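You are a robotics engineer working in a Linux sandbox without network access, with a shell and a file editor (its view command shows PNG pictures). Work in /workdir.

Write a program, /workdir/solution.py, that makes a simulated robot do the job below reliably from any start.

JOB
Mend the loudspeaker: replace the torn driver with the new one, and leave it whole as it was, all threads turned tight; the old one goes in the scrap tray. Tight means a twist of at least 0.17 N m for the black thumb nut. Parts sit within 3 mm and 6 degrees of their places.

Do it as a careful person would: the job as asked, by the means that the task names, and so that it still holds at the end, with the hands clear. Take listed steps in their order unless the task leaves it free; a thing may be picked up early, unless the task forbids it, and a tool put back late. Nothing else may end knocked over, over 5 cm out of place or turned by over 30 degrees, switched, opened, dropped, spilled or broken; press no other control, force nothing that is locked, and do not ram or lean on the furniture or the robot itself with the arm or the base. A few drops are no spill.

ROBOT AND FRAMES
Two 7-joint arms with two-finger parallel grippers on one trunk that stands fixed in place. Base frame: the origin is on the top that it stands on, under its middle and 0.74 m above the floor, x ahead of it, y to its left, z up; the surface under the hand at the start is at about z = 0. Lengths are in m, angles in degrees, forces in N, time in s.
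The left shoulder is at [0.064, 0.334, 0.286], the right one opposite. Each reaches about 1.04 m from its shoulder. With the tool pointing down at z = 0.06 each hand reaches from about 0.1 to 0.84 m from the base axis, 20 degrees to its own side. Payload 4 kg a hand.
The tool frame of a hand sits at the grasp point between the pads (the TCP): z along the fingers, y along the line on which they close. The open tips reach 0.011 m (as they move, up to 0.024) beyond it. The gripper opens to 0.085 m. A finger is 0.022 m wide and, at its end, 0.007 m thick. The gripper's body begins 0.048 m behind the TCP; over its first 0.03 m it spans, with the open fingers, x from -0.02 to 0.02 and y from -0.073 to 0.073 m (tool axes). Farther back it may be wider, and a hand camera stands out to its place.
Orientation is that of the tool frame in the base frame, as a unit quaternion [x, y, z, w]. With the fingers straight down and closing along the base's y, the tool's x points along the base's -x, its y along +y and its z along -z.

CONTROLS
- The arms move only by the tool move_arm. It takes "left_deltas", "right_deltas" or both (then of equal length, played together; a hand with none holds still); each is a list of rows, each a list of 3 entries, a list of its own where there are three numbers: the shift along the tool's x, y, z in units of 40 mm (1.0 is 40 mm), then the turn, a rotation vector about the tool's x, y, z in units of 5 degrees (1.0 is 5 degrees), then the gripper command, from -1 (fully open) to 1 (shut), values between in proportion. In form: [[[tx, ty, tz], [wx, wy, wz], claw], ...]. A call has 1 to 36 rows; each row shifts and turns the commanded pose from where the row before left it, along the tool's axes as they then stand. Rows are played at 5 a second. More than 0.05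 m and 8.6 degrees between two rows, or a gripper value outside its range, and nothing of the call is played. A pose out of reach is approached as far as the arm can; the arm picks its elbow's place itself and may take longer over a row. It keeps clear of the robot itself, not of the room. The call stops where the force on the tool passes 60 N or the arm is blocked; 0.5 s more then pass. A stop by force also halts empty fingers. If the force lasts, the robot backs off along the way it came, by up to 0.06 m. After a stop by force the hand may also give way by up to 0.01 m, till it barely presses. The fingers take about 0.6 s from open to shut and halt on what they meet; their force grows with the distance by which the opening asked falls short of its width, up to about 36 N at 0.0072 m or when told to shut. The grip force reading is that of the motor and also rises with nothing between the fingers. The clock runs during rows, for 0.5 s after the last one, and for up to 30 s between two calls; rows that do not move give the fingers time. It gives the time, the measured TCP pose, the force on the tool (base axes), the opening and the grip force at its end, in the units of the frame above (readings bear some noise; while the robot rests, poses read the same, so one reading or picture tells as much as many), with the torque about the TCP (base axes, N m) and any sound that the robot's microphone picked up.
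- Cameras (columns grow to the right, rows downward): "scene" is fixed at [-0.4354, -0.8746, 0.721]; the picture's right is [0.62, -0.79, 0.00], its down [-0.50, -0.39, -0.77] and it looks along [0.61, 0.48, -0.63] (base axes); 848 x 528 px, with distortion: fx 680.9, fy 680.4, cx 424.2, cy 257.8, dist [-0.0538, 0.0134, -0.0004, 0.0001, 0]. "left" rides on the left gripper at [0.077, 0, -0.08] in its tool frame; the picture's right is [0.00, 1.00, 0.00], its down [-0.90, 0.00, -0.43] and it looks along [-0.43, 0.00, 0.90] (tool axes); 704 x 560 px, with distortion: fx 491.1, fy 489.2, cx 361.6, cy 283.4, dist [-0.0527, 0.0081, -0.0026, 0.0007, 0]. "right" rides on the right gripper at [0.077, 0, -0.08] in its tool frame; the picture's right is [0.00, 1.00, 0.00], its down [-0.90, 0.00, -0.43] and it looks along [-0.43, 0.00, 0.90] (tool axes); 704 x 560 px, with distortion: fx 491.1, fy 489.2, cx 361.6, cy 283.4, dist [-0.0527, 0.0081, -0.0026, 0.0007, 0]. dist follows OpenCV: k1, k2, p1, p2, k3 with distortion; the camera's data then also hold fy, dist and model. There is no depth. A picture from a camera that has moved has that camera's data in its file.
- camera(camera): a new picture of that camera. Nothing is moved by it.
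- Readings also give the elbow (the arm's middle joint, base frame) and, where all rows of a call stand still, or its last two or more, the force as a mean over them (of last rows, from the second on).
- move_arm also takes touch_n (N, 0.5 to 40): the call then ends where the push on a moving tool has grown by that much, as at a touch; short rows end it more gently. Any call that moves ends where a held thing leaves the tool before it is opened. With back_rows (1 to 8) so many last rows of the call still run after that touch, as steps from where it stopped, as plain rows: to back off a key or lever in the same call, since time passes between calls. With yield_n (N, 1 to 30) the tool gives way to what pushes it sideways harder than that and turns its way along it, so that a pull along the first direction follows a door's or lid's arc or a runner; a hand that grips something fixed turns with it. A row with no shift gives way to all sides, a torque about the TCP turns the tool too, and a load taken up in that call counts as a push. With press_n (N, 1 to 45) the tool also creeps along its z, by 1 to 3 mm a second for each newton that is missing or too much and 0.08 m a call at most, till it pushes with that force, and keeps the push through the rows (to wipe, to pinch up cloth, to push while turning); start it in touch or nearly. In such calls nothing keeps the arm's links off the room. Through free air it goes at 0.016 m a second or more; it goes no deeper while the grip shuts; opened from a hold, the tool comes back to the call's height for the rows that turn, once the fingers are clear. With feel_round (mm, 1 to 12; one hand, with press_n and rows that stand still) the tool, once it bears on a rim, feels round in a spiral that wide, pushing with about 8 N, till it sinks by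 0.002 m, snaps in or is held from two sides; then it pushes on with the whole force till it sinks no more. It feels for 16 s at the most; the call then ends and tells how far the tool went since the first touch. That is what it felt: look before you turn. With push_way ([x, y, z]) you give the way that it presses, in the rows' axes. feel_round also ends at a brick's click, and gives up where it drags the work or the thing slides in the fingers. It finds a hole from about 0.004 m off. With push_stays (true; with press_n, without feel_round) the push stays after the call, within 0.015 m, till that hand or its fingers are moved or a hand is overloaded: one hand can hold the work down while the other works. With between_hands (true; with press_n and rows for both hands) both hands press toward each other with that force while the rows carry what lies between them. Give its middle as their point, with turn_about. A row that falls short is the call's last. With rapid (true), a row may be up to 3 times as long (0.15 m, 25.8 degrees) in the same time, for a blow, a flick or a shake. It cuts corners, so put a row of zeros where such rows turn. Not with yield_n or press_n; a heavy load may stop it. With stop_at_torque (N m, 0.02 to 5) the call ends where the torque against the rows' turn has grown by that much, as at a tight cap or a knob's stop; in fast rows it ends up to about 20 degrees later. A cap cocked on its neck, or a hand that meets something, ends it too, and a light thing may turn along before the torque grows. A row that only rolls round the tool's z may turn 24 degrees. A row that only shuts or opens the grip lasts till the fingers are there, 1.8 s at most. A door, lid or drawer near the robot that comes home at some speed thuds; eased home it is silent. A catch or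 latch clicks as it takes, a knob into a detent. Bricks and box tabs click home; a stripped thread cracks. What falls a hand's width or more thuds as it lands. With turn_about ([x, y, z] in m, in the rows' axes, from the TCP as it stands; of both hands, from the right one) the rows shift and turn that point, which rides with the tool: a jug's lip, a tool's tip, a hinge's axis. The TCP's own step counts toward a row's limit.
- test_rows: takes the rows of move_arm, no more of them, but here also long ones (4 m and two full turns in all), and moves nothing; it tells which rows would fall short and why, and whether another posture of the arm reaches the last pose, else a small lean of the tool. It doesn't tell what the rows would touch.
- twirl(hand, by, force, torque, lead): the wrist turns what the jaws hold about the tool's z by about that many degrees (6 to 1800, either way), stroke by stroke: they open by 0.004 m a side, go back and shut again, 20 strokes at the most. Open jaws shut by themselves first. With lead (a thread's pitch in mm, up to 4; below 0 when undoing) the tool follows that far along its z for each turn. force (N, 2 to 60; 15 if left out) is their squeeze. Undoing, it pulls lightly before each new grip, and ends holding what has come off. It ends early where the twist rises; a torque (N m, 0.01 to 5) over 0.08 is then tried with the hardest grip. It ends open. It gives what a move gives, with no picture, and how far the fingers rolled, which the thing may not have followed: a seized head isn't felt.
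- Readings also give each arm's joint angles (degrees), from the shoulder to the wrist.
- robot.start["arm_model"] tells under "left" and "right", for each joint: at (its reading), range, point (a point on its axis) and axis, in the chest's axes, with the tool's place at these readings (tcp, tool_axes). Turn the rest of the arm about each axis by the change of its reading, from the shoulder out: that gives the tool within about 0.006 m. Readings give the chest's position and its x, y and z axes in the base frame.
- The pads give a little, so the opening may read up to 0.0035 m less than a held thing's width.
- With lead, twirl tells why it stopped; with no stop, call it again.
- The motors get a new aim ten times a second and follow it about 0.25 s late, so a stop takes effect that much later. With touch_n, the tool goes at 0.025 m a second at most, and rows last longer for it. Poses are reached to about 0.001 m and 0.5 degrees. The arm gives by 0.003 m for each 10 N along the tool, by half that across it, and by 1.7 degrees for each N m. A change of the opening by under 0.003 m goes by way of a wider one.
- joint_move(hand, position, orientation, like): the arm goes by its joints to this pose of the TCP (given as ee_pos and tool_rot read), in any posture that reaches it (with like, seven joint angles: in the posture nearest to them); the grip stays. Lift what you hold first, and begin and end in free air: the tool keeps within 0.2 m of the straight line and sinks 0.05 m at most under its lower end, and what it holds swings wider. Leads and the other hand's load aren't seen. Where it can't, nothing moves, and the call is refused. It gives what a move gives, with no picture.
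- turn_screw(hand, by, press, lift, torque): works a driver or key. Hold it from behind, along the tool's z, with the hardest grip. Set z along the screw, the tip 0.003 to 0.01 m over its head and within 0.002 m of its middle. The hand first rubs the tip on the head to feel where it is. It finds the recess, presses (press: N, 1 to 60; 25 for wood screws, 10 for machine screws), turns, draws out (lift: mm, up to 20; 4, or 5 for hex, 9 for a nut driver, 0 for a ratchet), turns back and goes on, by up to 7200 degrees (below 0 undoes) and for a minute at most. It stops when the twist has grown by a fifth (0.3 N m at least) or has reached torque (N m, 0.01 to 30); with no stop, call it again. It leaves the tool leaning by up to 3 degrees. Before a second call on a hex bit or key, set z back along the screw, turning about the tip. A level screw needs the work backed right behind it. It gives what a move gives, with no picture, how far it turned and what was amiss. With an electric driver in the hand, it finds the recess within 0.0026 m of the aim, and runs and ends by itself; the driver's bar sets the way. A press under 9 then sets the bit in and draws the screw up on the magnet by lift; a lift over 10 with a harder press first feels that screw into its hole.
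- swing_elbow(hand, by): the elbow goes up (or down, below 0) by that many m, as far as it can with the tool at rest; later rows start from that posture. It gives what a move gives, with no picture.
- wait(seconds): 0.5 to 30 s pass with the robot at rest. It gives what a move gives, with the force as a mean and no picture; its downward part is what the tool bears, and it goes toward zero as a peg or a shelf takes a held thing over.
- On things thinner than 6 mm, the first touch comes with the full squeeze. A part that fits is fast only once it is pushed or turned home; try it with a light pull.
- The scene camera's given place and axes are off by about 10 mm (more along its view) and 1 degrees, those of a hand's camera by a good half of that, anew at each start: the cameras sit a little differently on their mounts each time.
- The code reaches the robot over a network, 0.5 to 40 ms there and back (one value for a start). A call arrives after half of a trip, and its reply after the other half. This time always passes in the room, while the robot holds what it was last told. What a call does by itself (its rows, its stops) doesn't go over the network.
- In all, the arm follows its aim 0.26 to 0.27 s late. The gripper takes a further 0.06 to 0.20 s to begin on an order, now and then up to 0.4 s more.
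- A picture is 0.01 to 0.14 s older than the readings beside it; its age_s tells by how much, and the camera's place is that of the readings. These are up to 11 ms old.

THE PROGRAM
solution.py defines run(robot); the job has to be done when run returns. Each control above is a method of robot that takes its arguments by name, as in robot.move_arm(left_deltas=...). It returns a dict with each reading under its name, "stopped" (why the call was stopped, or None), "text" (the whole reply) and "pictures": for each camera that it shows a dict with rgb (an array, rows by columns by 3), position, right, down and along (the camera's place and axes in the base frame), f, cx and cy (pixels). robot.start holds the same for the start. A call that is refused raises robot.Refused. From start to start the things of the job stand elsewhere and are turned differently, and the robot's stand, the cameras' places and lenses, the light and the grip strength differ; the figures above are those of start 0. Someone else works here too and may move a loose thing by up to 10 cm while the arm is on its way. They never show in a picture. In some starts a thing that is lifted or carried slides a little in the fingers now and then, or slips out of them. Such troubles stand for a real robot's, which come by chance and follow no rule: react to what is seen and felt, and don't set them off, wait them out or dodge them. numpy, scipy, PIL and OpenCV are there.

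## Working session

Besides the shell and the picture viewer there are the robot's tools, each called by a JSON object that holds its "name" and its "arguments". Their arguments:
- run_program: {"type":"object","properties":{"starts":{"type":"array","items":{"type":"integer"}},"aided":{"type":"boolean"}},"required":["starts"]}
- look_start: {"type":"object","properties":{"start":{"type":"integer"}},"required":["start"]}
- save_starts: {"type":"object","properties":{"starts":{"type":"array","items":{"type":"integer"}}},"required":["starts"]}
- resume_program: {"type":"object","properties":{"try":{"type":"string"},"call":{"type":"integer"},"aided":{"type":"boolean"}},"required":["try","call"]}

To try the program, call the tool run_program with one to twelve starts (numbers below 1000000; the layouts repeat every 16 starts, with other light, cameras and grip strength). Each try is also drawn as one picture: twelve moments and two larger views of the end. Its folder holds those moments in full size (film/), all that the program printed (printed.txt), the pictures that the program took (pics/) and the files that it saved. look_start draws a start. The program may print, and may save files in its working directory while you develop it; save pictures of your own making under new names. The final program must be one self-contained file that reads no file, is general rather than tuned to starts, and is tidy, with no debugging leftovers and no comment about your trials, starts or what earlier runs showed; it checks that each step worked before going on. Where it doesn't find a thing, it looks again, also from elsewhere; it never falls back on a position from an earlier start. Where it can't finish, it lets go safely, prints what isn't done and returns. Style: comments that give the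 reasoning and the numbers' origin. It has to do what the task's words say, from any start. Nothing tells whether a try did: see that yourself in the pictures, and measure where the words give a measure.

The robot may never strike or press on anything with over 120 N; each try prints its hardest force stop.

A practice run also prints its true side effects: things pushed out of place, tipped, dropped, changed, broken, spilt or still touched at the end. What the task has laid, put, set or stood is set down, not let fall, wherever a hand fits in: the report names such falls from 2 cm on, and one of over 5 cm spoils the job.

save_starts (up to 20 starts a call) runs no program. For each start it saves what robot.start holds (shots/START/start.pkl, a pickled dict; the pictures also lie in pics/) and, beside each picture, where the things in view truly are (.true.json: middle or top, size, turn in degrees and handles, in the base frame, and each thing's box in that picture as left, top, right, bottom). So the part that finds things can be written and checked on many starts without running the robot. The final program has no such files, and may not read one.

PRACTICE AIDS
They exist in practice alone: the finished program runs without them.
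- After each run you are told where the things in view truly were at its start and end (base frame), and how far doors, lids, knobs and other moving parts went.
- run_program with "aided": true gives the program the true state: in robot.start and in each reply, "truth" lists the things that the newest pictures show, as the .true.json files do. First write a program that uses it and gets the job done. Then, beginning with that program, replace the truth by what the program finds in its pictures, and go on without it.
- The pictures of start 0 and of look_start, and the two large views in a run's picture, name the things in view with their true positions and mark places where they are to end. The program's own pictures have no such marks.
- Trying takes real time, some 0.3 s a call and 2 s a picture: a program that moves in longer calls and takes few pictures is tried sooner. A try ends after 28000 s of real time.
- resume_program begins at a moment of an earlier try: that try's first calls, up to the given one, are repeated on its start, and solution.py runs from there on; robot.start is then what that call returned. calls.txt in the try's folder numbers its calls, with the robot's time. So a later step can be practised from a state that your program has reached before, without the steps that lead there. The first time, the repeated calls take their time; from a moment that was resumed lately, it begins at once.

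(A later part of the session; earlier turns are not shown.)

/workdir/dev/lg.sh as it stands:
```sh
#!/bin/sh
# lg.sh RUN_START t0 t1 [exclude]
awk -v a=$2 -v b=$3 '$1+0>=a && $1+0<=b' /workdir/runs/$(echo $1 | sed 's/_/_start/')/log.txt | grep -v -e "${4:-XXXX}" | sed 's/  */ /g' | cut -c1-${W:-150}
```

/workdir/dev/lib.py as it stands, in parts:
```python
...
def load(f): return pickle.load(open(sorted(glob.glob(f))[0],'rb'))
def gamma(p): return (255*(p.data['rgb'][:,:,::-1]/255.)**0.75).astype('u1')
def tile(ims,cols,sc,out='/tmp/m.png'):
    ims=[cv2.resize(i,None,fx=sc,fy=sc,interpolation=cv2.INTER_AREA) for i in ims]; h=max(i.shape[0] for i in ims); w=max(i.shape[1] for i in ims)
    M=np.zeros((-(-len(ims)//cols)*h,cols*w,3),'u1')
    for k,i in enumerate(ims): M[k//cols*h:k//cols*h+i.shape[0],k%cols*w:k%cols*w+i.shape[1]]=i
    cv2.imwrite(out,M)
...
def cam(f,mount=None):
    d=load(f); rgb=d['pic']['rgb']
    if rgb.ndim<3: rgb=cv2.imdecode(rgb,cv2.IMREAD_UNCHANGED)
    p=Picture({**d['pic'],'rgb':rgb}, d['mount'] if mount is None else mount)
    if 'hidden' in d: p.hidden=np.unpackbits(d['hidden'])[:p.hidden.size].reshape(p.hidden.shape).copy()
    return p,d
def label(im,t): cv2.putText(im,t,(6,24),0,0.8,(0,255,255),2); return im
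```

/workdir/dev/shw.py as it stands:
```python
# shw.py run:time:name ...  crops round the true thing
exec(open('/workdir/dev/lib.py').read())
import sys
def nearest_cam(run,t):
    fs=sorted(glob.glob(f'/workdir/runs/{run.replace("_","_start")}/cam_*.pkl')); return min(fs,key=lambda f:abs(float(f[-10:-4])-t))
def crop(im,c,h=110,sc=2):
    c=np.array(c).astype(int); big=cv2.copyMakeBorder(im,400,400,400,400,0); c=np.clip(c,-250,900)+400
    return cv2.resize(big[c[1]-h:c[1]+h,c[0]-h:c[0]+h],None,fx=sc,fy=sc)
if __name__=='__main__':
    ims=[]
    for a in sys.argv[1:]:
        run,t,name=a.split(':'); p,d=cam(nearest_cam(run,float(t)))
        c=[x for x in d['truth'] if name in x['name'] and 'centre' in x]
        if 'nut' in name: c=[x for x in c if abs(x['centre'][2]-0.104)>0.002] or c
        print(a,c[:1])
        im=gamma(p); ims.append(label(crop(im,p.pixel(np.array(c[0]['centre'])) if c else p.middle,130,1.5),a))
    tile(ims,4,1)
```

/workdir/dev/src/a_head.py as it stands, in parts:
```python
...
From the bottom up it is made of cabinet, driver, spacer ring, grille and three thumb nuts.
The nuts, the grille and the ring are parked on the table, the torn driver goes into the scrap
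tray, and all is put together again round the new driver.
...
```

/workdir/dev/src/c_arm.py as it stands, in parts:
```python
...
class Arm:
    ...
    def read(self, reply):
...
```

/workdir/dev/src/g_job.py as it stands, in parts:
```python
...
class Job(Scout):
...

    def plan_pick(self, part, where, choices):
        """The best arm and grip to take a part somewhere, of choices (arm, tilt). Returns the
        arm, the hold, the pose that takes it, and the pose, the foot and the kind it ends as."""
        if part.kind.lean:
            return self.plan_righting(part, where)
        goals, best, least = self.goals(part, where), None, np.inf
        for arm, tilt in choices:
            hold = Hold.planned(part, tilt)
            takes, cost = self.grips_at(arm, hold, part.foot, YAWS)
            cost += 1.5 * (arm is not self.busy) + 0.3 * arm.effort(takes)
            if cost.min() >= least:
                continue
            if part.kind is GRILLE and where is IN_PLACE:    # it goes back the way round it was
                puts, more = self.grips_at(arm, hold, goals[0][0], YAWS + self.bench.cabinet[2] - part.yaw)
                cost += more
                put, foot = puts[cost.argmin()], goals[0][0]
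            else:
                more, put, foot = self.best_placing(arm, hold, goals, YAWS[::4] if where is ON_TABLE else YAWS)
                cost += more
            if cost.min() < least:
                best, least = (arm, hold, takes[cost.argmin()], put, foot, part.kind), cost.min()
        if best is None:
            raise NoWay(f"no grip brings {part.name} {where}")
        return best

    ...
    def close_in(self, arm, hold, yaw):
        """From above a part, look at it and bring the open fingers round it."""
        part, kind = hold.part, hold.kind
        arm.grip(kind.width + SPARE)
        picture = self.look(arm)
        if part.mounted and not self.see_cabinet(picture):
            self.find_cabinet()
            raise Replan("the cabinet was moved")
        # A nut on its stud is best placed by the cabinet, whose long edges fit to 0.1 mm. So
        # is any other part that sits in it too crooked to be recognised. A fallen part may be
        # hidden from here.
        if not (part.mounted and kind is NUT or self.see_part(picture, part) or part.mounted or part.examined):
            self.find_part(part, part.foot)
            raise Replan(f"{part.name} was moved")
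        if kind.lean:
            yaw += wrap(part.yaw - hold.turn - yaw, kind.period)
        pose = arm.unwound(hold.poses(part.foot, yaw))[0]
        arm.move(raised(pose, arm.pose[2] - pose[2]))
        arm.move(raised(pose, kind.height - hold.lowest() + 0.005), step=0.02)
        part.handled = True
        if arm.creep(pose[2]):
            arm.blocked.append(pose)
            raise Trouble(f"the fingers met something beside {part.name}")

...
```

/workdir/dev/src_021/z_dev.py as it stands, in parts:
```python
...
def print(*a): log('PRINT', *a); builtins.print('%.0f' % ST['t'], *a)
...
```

```bash
cd /workdir; for s in 192 193 194 197 198 199 201 202 205 206; do echo == $s; grep -e INJECT -e Trying -e TOSSED -e "find_part" -e "plan_pick.*lean [1-9]" -e STOP runs/022_start$s/log.txt | sed 's/  */ /g; s/the commanded pose is now the measured one//; s/ on the table//; s/plan_pick/pp/; s/find_part/fp/; s/PRINT Trying to//' | awk '$1>800' | awk '{ if ($2=="pp") {l=$0; next} if (l) print l; l=""; print}' | sed 's/\.[0-9]\+//g; s/| err.*tilt/T/' | cut -c1-125 ; done
```

```text
== 192
 896 INJECT DROP the grille lean 108 [ 199 -839 70]
 934 fp the grille lean 180 yaw 406 [ 214 -795 0. ] T 180
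 954 pp the grille right (211 -794 27 y-13 t24) (220 -236 27 y-100 t24) lean 180->180
1027 fp the grille lean 180 yaw -0 [ 200 -839 0. ] T 180
1027 pp the grille right (207 -839 25 y-0 t-48) (345 -848 36 y-40 t72) lean 180->60
1117 fp the grille lean 0 yaw -70 [ 355 -855 0. ] T 0
1117 TOSSED grille True 258 s
1160 INJECT DROP the spacer ring lean 108 [ 78 -840 67. ]
1336 fp the spacer ring lean 180 yaw -60 [ 94 -806 0. ] T 180
1336 pp the spacer ring right (94 -806 23 y-95 t0) (200 -800 23 y-40 t0) lean 180->180
1581 fp the spacer ring lean 180 yaw -40 [ 99 -800 0. ] T 180
1599 pp the spacer ring right (107 -802 23 y-195 t48) (202 -806 32 y-160 t-42) lean 180->90
1724 fp the spacer ring lean 89 yaw 20 [ 221 -799 0. ] T 90
1724 pp the spacer ring right (228 -797 37 y-160 t30) (96 -805 33 y-120 t-24) lean 90->35
1894 fp the spacer ring lean 0 yaw 60 [ 99 -802 0. ] T 0
1894 TOSSED ring True 762 s
1916 TOSSED torn failed the fingers met something beside the torn driver
1945 INJECT DROP nut 1 lean 108 [ 520 -841 70]
1990 fp nut 1 lean 79 yaw -215 [ 564 -861 0. ] T 80
1990 pp nut 1 right (554 -854 25 y-34 t48) (38 -710 40 y-100 t-31) lean 80->0
2035 TOSSED nut True 117 s
== 193
1072 INJECT DROP the grille lean 108 [ 402. -339 72]
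1111 fp the grille lean 180 yaw 217 [ 381 -321 0. ] T 180
1111 pp the grille left (381 -318 27 y-83 t24) (258 136 27 y60 t24) lean 180->180
1137  mend toss: the fingers shut to 0 on the grille
1164 fp the grille lean 180 yaw 218 [ 380 -244. 0. ] T 180
1164 pp the grille left (377 -246 27 y-142 t-24) (258 136 27 y-120 t-24) lean 180->180
1255 fp the grille lean 180 yaw -119 [260. 141. 0.] T 180
1255 pp the grille left (256 134 25 y-119 t-48) (390 -324 36 y-60 t72) lean 180->60
1288 STOP stopped in row 9 (left hand): the held thing left the tool;  [0, 0, 0] [-0, -0, 0] 0
1288  mend toss: it left the fingers
1331 fp the grille lean 180 yaw -172 [264 146 0. ] T 180
1331 pp the grille right (266 143 27 y128 t24) (400 -343 27 y100 t24) lean 180->180
1428 fp the grille lean 180 yaw 280 [ 400 -337 0. ] T 180
1428 pp the grille right (401 -343 25 y-80 t-48) (216 201 36 y80 t72) lean 180->60
1539 fp the grille lean 0 yaw 51 [219 210 0. ] T 0
1539 TOSSED grille True 502 s
1604 INJECT DROP the spacer ring lean 108 [ 240 -420 70. ]
1651 fp the spacer ring lean 180 yaw -120 [ 243 -405 0. ] T 180
1651 pp the spacer ring right (251 -405 23 y0 t-48) (403 -320 28 y100 t54) lean 180->78
1765 fp the spacer ring lean 0 yaw -120 [ 255 -429 0. ] T 0
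1765 TOSSED ring True 226 s
1813 INJECT DROP the torn driver lean 108 [ 600 -458 70]
1869 fp the torn driver lean 73 yaw 365 [ 710 -437 0. ] T 73
1869 pp the torn driver in the scrap tray right (705 -438 39 y4 t18) (424 -506 43 y-100 t18) lean 74->74
1936 fp the torn driver lean 73 yaw -90 [ 425 -509 4. ] T 73
1936 TOSSED torn True 171 s
1982 INJECT DROP nut 1 lean 108 [ 622 -461 70]
2040 fp nut 1 lean 180 yaw -60 [ 720 -489 0. ] T 180
2040 pp nut 1 right (710 -487 25 y-14 t48) (387 -292 31 y-60 t-17) lean 180->115
2139 fp nut 1 lean 77 yaw 120 [ 385 -298 0. ] T 80
2139 pp nut 1 right (380 -289 28 y-60 t36) (326 -210 39 y-60 t-41) lean 78->0
2196 TOSSED nut True 253 s
== 194
 965 STOP stopped in row 8 (left hand): the arm was blocked (upper arm on something outside);  [0, -0, 0] [-22, -7, 17] 0
 967 STOP stopped in row 1 (left hand): the arm was blocked (upper arm on something outside);  [0, -0, 0] [2, -2, -8] 0
 967 TOSSED grille failed stopped in row 1 (left hand): the arm was blocked (upper arm on something outside); 
 970 STOP stopped in row 2 (left hand): the arm was blocked (upper arm on something outside);  [0, -0, 0] [-10, -2, 7] 0
 972 STOP stopped in row 1 (left hand): the arm was blocked (upper arm on something outside);  [0, -0, 0] [-8, -2, 5] 0
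 972  extra 5: stopped in row 1 (left hand): the arm was blocked (upper arm on something outside); 
== 197
 992 INJECT DROP the grille lean 108 [ 160. -179. 69]
1038 fp the grille lean 180 yaw 105 [ 154 -170 0. ] T 180
1038 pp the grille left (158 -171 27 y-195 t24) (2 -142 27 y-220 t24) lean 180->180
1123 fp the grille lean 180 yaw 100 [ 220 -280 0. ] T 180
1123 pp the grille left (218 -271 22 y-80 t66) (33 -151 39 y-40 t-54) lean 180->60
1208 fp the grille lean 0 yaw 108 [ 45 -128 0. ] T 0
1208 TOSSED grille True 279 s
1270 INJECT DROP the spacer ring lean 108 [ 198 -199. 68]
1369 fp the spacer ring lean 180 yaw 80 [ 196 -182 0. ] T 180
1369 pp the spacer ring right (195 -175 23 y100 t-48) (216 -280 28 y-80 t54) lean 180->78
1510 fp the spacer ring lean 0 yaw -80 [ 212 -270 0. ] T 0
1510 TOSSED ring True 302 s
1564 INJECT DROP the torn driver lean 102 [ 0 219 70. ]
1619 fp the torn driver lean 73 yaw 103 [-59 360 0. ] T 73
1649 pp the torn driver right (-59 360 40 y103 t0) (20 180 40 y120 t0) lean 74->74
1649  mend toss: no grip gets hold of the torn driver as it lies
1649 pp the torn driver right (-59 360 40 y103 t0) (20 180 40 y120 t0) lean 74->74
1649  mend toss: no grip gets hold of the torn driver as it lies
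1649 pp the torn driver right (-59 360 40 y103 t0) (20 180 40 y120 t0) lean 74->74
1649  mend toss: no grip gets hold of the torn driver as it lies
1649 TOSSED torn False 139 s
1720 INJECT DROP nut 1 lean 108 [ -79 -240. 70. ]
1761 fp nut 1 lean 80 yaw 210 [-152 -283. 0. ] T 80
1761 pp nut 1 left (-149 -281 30 y-149 t12) (178 -176 30 y-60 t12) lean 80->80
1860 fp nut 1 lean 78 yaw -61 [ 181 -182 0. ] T 80
1872 pp nut 1 left (184 -187 30 y-60 t-18) (237 -344 34 y-80 t60) lean 79->0
1915 TOSSED nut True 266 s
== 198
1000 INJECT DROP the grille lean 108 [ 579 -319 71. ]
1033 fp the grille lean 180 yaw 339 [ 555 -327 0. ] T 180
1033 pp the grille right (555 -324 27 y99 t-24) (362 -557 27 y40 t-24) lean 180->180
1073  mend toss: the right arm fell short
1078 pp the grille right (555 -324 27 y-80 t24) (362 -557 27 y-140 t24) lean 180->180
1170 fp the grille lean 180 yaw 400 [ 359 -560 0. ]
1170 pp the grille right (364 -555 25 y40 t-48) (622 -246 36 y20 t72) lean 180->60
1197  mend toss: the right arm fell short
1203 pp the grille right (364 -555 25 y40 t-48) (622 -246 36 y20 t72) lean 180->60
1287 fp the grille lean 0 yaw -9 [ 635 -244 0. ] T 0
1287 TOSSED grille True 341 s
1334 INJECT DROP the spacer ring lean 106 [ 599 -401 68. ]
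1563 fp the spacer ring lean 180 yaw -100 [ 552. -386 0. ] T 180
1563 pp the spacer ring right (552 -386 23 y-5 t0) (380 -560 23 y40 t0) lean 180->180
1738 fp the spacer ring lean 180 yaw -0 [ 499 -299 0. ] T 180
1738 pp the spacer ring right (495 -303 24 y40 t42) (515 -447 30 y40 t-48) lean 180->90
1828 fp the spacer ring lean 89 yaw 220 [ 529 -409 0. ] T 90
1828 pp the spacer ring right (524 -414 37 y40 t30) (506 -300 33 y0 t-24) lean 89->35
1902 fp the spacer ring lean 0 yaw 180 [ 511 -295 0. ] T 0
1902 TOSSED ring True 615 s
1958 INJECT DROP the torn driver lean 108 [ 600 -401 68]
2003 fp the torn driver lean 180 yaw 310 [ 711 -417 0. ] T 180
2003 pp the torn driver in the scrap tray right (711 -417 23 y85 t0) (379 -381 27 y20 t0) lean 180->180
2087 fp the torn driver lean 180 yaw 20 [ 383 -382 4. ] T 180
2087 TOSSED torn True 184 s
2134 INJECT DROP nut 1 lean 108 [ 599 -396 69]
2166 fp nut 1 lean 79 yaw -198 [ 638 -406 0. ] T 80
2166 pp nut 1 right (627 -402 26 y-17 t42) (350 -516 40 y20 t-37) lean 79->0
2214 TOSSED nut True 120 s
== 199
1051 INJECT DROP the grille lean 102 [ 60. -202. 70]
1101 fp the grille lean 180 yaw 307 [ 87 -229 0. ] T 180
1101 pp the grille right (89 -224 26 y67 t-36) (-55 -196 26 y40 t-36) lean 180->180
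1138 STOP stopped in row 8 (right hand): the held thing left the tool;  [0, -0, 0] [-0, -0, 0] 0
1138  mend toss: it left the fingers
1180 fp the grille lean 180 yaw 311 [ 134 -245. 0. ] T 180
1180  mend toss: no grip gets hold of the grille as it lies
1194  mend toss: no grip gets hold of the grille as it lies
1194  mend toss: no grip gets hold of the grille as it lies
1194 TOSSED grille False 182 s
1241 INJECT DROP the spacer ring lean 108 [ 439 -697 67]
1281 fp the spacer ring lean 180 yaw 0 [ 426 -681 0. ] T 180
1281 pp the spacer ring right (426 -681 23 y40 t0) (580 -380 23 y-80 t0) lean 180->180
1421 fp the spacer ring lean 180 yaw -80 [ 579 -379 0. ] T 180
1421 pp the spacer ring right (583 -375 24 y40 t-42) (660 -347 26 y20 t60) lean 180->78
1443  mend toss: the fingers shut to 0 on the spacer ring
1471 fp the spacer ring lean 180 yaw -80 [ 624 -331 0. ] T 180
1471 pp the spacer ring right (618 -335 23 y30 t48) (629 -423 32 y60 t-42) lean 180->90
1572 fp the spacer ring lean 88 yaw 239 [ 620 -441 0. ] T 90
1572 pp the spacer ring right (616 -448 38 y59 t30) (644 -316 33 y40 t-23) lean 89->35
1647 fp the spacer ring lean 0 yaw 180 [ 584 -376. 0. ] T 0
1647 TOSSED ring True 454 s
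1702 INJECT DROP the torn driver lean 108 [ 720 -342 64]
1742 fp the torn driver lean 73 yaw 232 [ 708 -373 0. ] T 73
1742 pp the torn driver in the scrap tray right (708 -373 40 y52 t0) (449 -449 44 y20 t0) lean 74->74
1776 STOP stopped in row 8 (right hand): the held thing left the tool;  [0, -0, 0] [-0, -0, -0] 0
1776  mend toss: it left the fingers
1811 fp the torn driver lean 0 yaw 235 [ 708 -367 0. ] T 0
1849 TOSSED torn True 195 s
1878 INJECT DROP nut 1 lean 108 [ 718 -341 67]
1920 fp nut 1 lean 0 yaw -40 [ 758. -330 0. ] T 0
1920 TOSSED nut True 69 s
== 201
 961 INJECT DROP the grille lean 108 [ 397 -599 71]
1002 fp the grille lean 180 yaw 180 [ 357 -581 0. ] T 180
1002 pp the grille right (359 -578 27 y60 t-24) (123 101 27 y20 t-24) lean 180->180
1090 fp the grille lean 180 yaw 20 [ 419 -600. 0. ] T 180
1090 pp the grille right (425 -597 25 y19 t-48) (565 -548 36 y-40 t72) lean 180->60
1206 fp the grille lean 0 yaw -30 [ 596 -497 0. ] T 0
1206 TOSSED grille True 282 s
1261 INJECT DROP the spacer ring lean 107 [219 158. 68]
1301 fp the spacer ring lean 180 yaw -160 [212 133 0. ] T 180
1301 pp the spacer ring right (212 133 23 y95 t0) (360 -560 23 y-40 t0) lean 180->180
1405 fp the spacer ring lean 180 yaw -60 [ 360 -558 0. ]
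1405 pp the spacer ring right (367 -555 23 y25 t-48) (203 160 28 y100 t54) lean 180->78
1438  mend toss: the right arm fell short
1441 pp the spacer ring right (367 -554 23 y25 t-48) (203 160 28 y100 t54) lean 180->78
1518 fp the spacer ring lean 0 yaw 100 [206 144 0. ] T 0
1518 TOSSED ring True 312 s
1571 INJECT DROP the torn driver lean 108 [ 443 -680 67]
1974 fp the torn driver lean 180 yaw 309 [ 517 -766 0. ] T 180
1974 pp the torn driver in the scrap tray right (517 -765 23 y74 t-6) (389 -421 27 y40 t-6) lean 180->180
2301 fp the torn driver lean 180 yaw 45 [ 391 -422 4. ] T 180
2301 TOSSED torn True 777 s
2353 INJECT DROP nut 1 lean 108 [ -40 -159. 70. ]
2421 fp nut 1 lean 80 yaw -163 [-123 -185. 0. ] T 80
2421 pp nut 1 left (-118 -183 30 y17 t-18) (217 -84 30 y-120 t-18) lean 80->80
2527 fp nut 1 lean 79 yaw 59 [217 -80 0. ] T 80
2527 pp nut 1 left (222 -73 28 y-121 t30) (297 186 37 y-100 t-49) lean 80->0
2581 TOSSED nut True 274 s
== 202
1013 INJECT DROP the grille lean 108 [ 379 -603 69]
1770 TOSSED grille failed dev time limit
1821 TOSSED ring failed the right arm fell short
1862 TOSSED torn failed the fingers met something beside the torn driver
1908 INJECT DROP nut 1 lean 108 [300 139 73]
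1965 fp nut 1 lean 180 yaw -80 [360 230 0. ] T 180
1965 pp nut 1 right (354 226 26 y35 t42) (324 85 29 y160 t-23) lean 180->115
2069 fp nut 1 lean 79 yaw 47 [ 480 -610 0. ] T 80
2069 pp nut 1 right (487 -602 27 y-133 t36) (226 -29 38 y60 t-43) lean 79->0
2128 TOSSED nut True 265 s
== 205
 987 STOP stopped in row 10 (left hand): the arm was blocked (upper arm on something outside);  [0, -0, 0] [1, -0, -0] 0
 994 TOSSED grille failed stopped in row 10 (left hand): the arm was blocked (upper arm on something outside); 
 999 STOP stopped in row 15 (left hand): the arm was blocked (upper arm on something outside);  [0, -0, 0] [1, 0, -3] 0
1004 STOP stopped in row 3 (left hand): the arm was blocked (upper arm on something outside);  [0, -0, 0] [6, 12, -5] 0
1004  extra 5: stopped in row 3 (left hand): the arm was blocked (upper arm on something outside); 
== 206
 977 INJECT DROP the grille lean 108 [ 495 -559 71]
1025 fp the grille lean 180 yaw -105 [ 494 -508 0. ] T 180
1025 pp the grille right (493 -511 27 y-104 t-24) (223 -438 27 y20 t-24) lean 180->180
1107 fp the grille lean 180 yaw 41 [ 496 -561 0. ]
1107 pp the grille right (502 -557 25 y40 t-48) (621 -440 36 y-0 t72) lean 180->60
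1218 fp the grille lean 0 yaw -28 [ 653. -422 0. ] T 0
1218 TOSSED grille True 278 s
1243 TOSSED ring failed the left hand touches something
1295 INJECT DROP the torn driver lean 108 [ 498 -560 70]
1369 fp the torn driver lean 48 yaw -44 [ 573 -637 0. ] T 45
1369 pp the torn driver in the scrap tray right (569 -634 47 y-43 t18) (385 -420 51 y60 t18) lean 49->49
1449 fp the torn driver lean 46 yaw 69 [ 383 -419 4. ] T 46
1449 TOSSED torn True 206 s
1510 INJECT DROP nut 1 lean 108 [ 19 -160 71]
1580 fp nut 1 lean 79 yaw -8 [ -26. -164 0. ] T 80
1580 pp nut 1 left (-15 -165 27 y-8 t-36) (290 -112 38 y-40 t43) lean 79->0
1640 TOSSED nut True 184 s
```

```bash
cd /workdir; W=230 sh dev/lg.sh 022_194 880 968 | grep -v -e see_ -e creep; echo; W=230 sh dev/lg.sh 022_205 900 995 | grep -v -e see_ -e creep; cat > /tmp/t7.py <<'EOF'
import glob,pickle,sys
last={}
for f in sorted(glob.glob(f'/workdir/runs/{sys.argv[1]}/cam_*.pkl')):
    for x in pickle.load(open(f,'rb'))['truth']:
        if sys.argv[2] in x['name'] and 'centre' in x:
            v=(x['centre'],x['yaw'])
            if last.get(x['name'])!=v: print(f[-10:-4],x['name'],v); last[x['name']]=v
EOF
python3 /tmp/t7.py 022_start198 leaflet
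```

```text
 886.5 STEP 5 put the spacer ring on the table calls 384 cpu 18
 886.5 plan_pick the spacer ring on the table left (207.0 -234.8 117.3 y-165.0 t12.0) (260.7 -395.9 25.3 y-100.0 t12.0) lean 0->0
 897.8 drive left (207.0 -234.8 155.3 y-165.0 t12.0) top 0.33 q [ 54. 49. -30.] elb 0.09
 917.9 drive right (215.0 -598.5 420.0 y-60.0 t0.0) top 0.42 q [-48. -1. 12.] elb 0.01
 923.9 drive left (260.6 -396.1 60.5 y-100.0 t12.4) top 0.16 q [ 69. 69. -12.] elb 0.03
 931.5 TOSS grille
 931.5 plan_pick the grille on the table left (297.6 129.9 27.6 y-105.0 t-36.0) (10.2 -156.3 27.6 y20.0 t-36.0) lean 0->0
 943.1 drive left (297.6 129.9 62.6 y-105.0 t-36.0) top 0.33 q [60. 42. -5.] elb 0.02
 965.7 STOP stopped in row 8 (left hand): the arm was blocked (upper arm on something outside); the commanded pose is now the measured one [0.3231, -0.2536, 0.3536] [-22.0, -7.6, 17.8] 0.0578
 965.7 text ['the left upper arm leant on something, up to 157 N', 'hardest press of base, trunk or arm so far: 143 N', 'stops so far: 1']
 965.7 FORCE [-22.0, -7.6, 17.8] [0.3231, -0.2536, 0.3536]
 966.6 swing left [ 17. 28. -60. 108. -58. -10. 86.]
 967.5 STOP stopped in row 1 (left hand): the arm was blocked (upper arm on something outside); the commanded pose is now the measured one [0.3056, -0.262, 0.3711] [2.3, -2.7, -8.1] 0.0578
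 967.5 text ['the left upper arm leant on something, up to 152 N', 'hardest press of base, trunk or arm so far: 209 N', 'stops so far: 3']
 967.5 TOSSED grille failed stopped in row 1 (left hand): the arm was blocked (upper arm on something outside); the commanded pose is now the measured one
 968.0 swing left [ 14. 30. -65. 108. -51. -11. 85.]

 907.7 drive left (276.5 -269.8 155.6 y-85.0 t6.0) top 0.33 q [73. 47. 9.] elb 0.02
 929.6 drive left (419.5 -300.3 60.8 y-20.0 t6.2) top 0.16 q [68. 69. 22.] elb 0.03
 937.3 TOSS grille
 937.3 plan_pick the grille on the table left (236.1 110.3 27.6 y-115.0 t-36.0) (10.8 -160.0 27.6 y0.0 t-36.0) lean 0->0
 950.3 drive left (236.1 110.3 62.6 y-115.0 t-36.0) top 0.33 q [79. 41. 6.] elb 0.01
 969.1 drive right (520.0 -330.0 420.0 y0.0 t0.0) top 0.42 q [-3. 21. -4.] elb 0.01
 984.5 swing left [ 64. 56. -19. 54. -72. -5. 87.]
 987.3 STOP stopped in row 10 (left hand): the arm was blocked (upper arm on something outside); the commanded pose is now the measured one [0.3415, -0.5614, 0.11] [1.4, -0.3, -0.5] 0.0572
 987.3 text ['the left upper arm leant on something, up to 51 N', 'hardest press of base, trunk or arm so far: 46 N', 'stops so far: 1']
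 990.1 swing left [ 65. 75. -16. 58. 2. -24. 16.]
 994.2 text ['hardest press of base, trunk or arm so far: 46 N', 'stops so far: 1']
 994.2 TOSSED grille failed stopped in row 10 (left hand): the arm was blocked (upper arm on something outside); the commanded pose is now the measured one
0019.8 loudspeaker leaflet ([0.341, -0.016, 0.133], -44.0)
1968.6 loudspeaker leaflet ([0.377, 0.024, 0.133], -45.0)
```

```bash
cd /workdir; f() { W=175 sh dev/lg.sh 022_$1 $2 $3 | grep -e likely -e examine -e fallen -e noway | head -${4:-14}; echo; }; f 202 1013 1200 12; f 201 1571 1720 14; f 201 2030 2200 12; f 192 1160 1340 16; f 198 1334 1440 10
```

```text
1033.8 likely the grille [(0.78, [383.4, -618.1, 0.0]), (0.48, [546.7, -701.1, 0.0]), (0.45, [711.0, -536.8, 0.0])]
1055.5 fallen [ 343.3 -658.1 127.5] ['0.63 l102 z72', '0.61 l129 z117']
1055.5 fallen [ 381.6 -612.1 124.5] ['0.44 l77 z94', '0.38 l104 z70']
1055.5 examine False [ 383.4 -618.1 0. ] | err [2.1 0.3 0. ] yaw -52.0 tilt 180
1077.9 likely the grille [(0.91, [383.2, -619.3, 0.0]), (0.55, [446.1, -801.8, 0.0]), (0.51, [567.9, -372.6, 0.0])]
1083.6 likely the grille [(0.93, [390.7, -626.3, 0.0]), (0.47, [576.7, -367.3, 0.0]), (0.44, [371.9, -738.2, 0.0])]
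1089.9 likely the grille [(0.88, [387.8, -618.6, 0.0])]
1093.5 likely the grille [(0.83, [387.8, -616.3, 0.0]), (0.55, [440.8, -807.1, 0.0]), (0.45, [499.0, -748.8, 0.0])]
1132.8 likely the grille [(0.44, [223.5, -293.1, 0.0]), (0.42, [234.1, -234.8, 85.0])]
1141.8 likely the grille [(0.42, [287.1, -250.7, 0.0]), (0.36, [223.5, -240.1, 85.0])]

1587.0 likely the torn driver [(0.66, [648.5, -594.8, 0.0]), (0.62, [699.0, -544.4, 0.0]), (0.52, [593.5, -649.8, 0.0])]
1590.3 likely the torn driver [(0.62, [756.7, -488.5, 0.0]), (0.62, [712.7, -530.7, 0.0]), (0.6, [607.3, -636.1, 0.0])]
1593.6 likely the torn driver [(0.63, [602.7, -640.7, 0.0]), (0.62, [735.6, -507.7, 0.0]), (0.6, [556.9, -686.5, 0.0])]
1631.1 fallen [ 655.8 -589.9 19.6] ['0.51 l70 z-29', '0.45 l107 z-31']
1631.1 fallen [ 617.4 -633.5 16.6] ['0.54 l67 z-25', '0.45 l103 z-26']
1631.1 examine False [ 648.5 -594.8 0. ] | err [131.5 172.2 0. ] yaw -108.0 tilt 180
1641.3 likely the torn driver [(0.64, [576.7, -668.2, 0.0]), (0.64, [529.4, -714.0, 0.0]), (0.6, [474.4, -769.0, 0.0])]
1687.4 fallen [ 542.2 -704.1 20.2] ['0.47 l56 z-17', '0.45 l100 z-17']
1687.4 fallen [ 610.1 -636.3 17.2] ['0.41 l103 z-20', '0.38 l48 z-21']
1687.4 examine False [ 576.7 -668.2 0. ] | err [59.7 98.8 0. ] yaw -108.0 tilt 180
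1702.3 likely the torn driver [(0.61, [529.4, -714.0, 0.0]), (0.56, [474.4, -769.0, 0.0])]

2031.5 likely the torn driver [(0.7, [610.4, -629.6, 0.0]), (0.67, [752.5, -486.6, 0.0]), (0.63, [711.3, -524.2, 0.0])]
2074.5 fallen [ 644.9 -599.5 15.2] ['0.55 l119 z-41', '0.37 l58 z-16']
2074.5 fallen [ 611.1 -637.4 17. ] ['0.49 l55 z-16', '0.46 l94 z-3']
2074.5 examine False [ 610.4 -629.6 0. ]
2087.9 likely the torn driver [(0.5, [312.5, -251.1, 0.0]), (0.5, [271.3, -207.9, 0.0]), (0.44, [285.0, -340.8, 0.0])]
2132.2 fallen [ 730.1 -520.8 18.3] ['0.51 l94 z-2', '0.50 l121 z-34']
2132.2 fallen [ 766.4 -485.4 18.6] ['0.50 l123 z-37', '0.50 l91 z-0']
2132.2 examine False [ 752.5 -486.6 0. ]
2157.7 likely the torn driver [(0.39, [312.5, -189.6, 0.0]), (0.26, [294.2, -331.2, 0.0])]
2162.8 likely the torn driver [(0.62, [587.5, -638.7, 0.0]), (0.61, [495.9, -745.7, 0.0]), (0.59, [552.9, -690.7, 0.0])]

1292.8 likely the spacer ring [(1.0, [96.0, -809.6, 0.0])]
1336.8 fallen [ 93.2 -806.6 9.9] ['1.00 l0 z-3', '0.99 l180 z0']
1336.8 fallen [ 65.9 -813.3 50.6] ['0.98 l180 z1', '0.67 l30 z-10']
1336.8 examine True [ 96. -809.6 0. ] | err [ 1. -3.6 0. ] yaw 1.0 tilt 180
```

```bash
cd /workdir; W=150 sh dev/lg.sh 022_192 1160 1337 | head -24; cat > /tmp/t6.py <<'EOF'
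exec(open('/workdir/dev/shw.py').read().split("if __name__")[0])
ims=[]
for run,t0,n in (('192',1161,4),('198',1335,4),('201',1575,4)):
    fs=[f for f in sorted(glob.glob(f'/workdir/runs/022_start{run}/cam_*.pkl')) if float(f[-10:-4])>t0][:n]
    for f in fs:
        p,c=cam(f); ims.append(label(gamma(p),run+' '+f[-10:-4]))
tile(ims,4,0.5)
EOF
python3 /tmp/t6.py
```

```text
1160.6 drive right (80.0 -840.0 70.0 y-105.0 t72.0) top 0.29 q [-67. 68. 0.] elb 0.01
1160.6 INJECT DROP the spacer ring lean 108 [ 78.9 -840.4 67. ]
1171.6 drive right (74.3 -857.8 340.4 y-105.0 t12.0) top 0.34 q [-106. 24. -32.] elb 0.06
1174.8 drive right (194.3 -857.8 340.4 y-105.0 t12.0) top 0.34 q [-92. 29. -36.] elb 0.08
1178.5 drive right (74.3 -737.8 340.4 y-105.0 t12.0) top 0.34 q [-119. 8. -38.] elb 0.04
1181.8 drive right (-25.8 -783.4 335.7 y-105.0 t25.0) top 0.34 q [-128. 6. -32.] elb 0.02
1186.8 swing right [-112. 22. -36. 83. -159. -55. 162.]
1186.8 drive right (78.9 -901.4 335.7 y-90.0 t25.0) top 0.34 q [-112. 22. -36.] elb 0.07
1193.7 drive right (230.9 -565.6 340.4 y-90.0 t12.0) top 0.34 q [-69. -10. -19.] elb 0.02
1197.8 swing right [ -28. -21. 16. 111. -174. -89. 148.]
1197.8 drive right (157.6 -474.3 366.3 y-75.0 t0.0) top 0.37 q [-28. -21. 16.] elb 0.08
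1203.2 drive left (304.3 38.9 420.0 y-50.0 t0.0) top 0.42 q [58. 9. 10.] elb 0.01
1207.6 swing right [ -26. -39. 37. 112. -158. -100. 174.]
1210.6 swing right [ -32. -40. 37. 112. -157. -101. 172.]
1210.6 drive right (-42.4 -474.3 366.3 y-75.0 t0.0) top 0.37 q [-32. -40. 37.] elb 0.32
1216.2 swing right [ -36. -29. 56. 116. -154. -57. 173.]
1216.2 drive right (-69.1 -661.8 335.7 y-90.0 t25.0) top 0.37 q [-36. -29. 56.] elb 0.21
1221.5 swing right [ -27. -17. 32. 118. -154. -57. 139.]
1221.5 drive right (130.9 -661.8 335.7 y-90.0 t25.0) top 0.34 q [-27. -17. 32.] elb 0.09
1228.1 drive right (353.9 -333.2 340.4 y-30.0 t12.0) top 0.34 q [ 5. -10. -2.] elb 0.00
1233.5 drive right (165.7 -181.5 340.4 y15.0 t12.0) top 0.34 q [ 52. -25. -9.] elb 0.06
1240.0 drive right (-44.8 -227.9 335.7 y135.0 t25.0) top 0.34 q [158. -45. 1.] elb 0.09
1243.1 drive left (297.5 130.7 420.0 y-40.0 t0.0) top 0.42 q [53. -1. 13.] elb 0.01
1248.0 swing right [ 106. -31. 9. 126. -169. -60. 164.]
```

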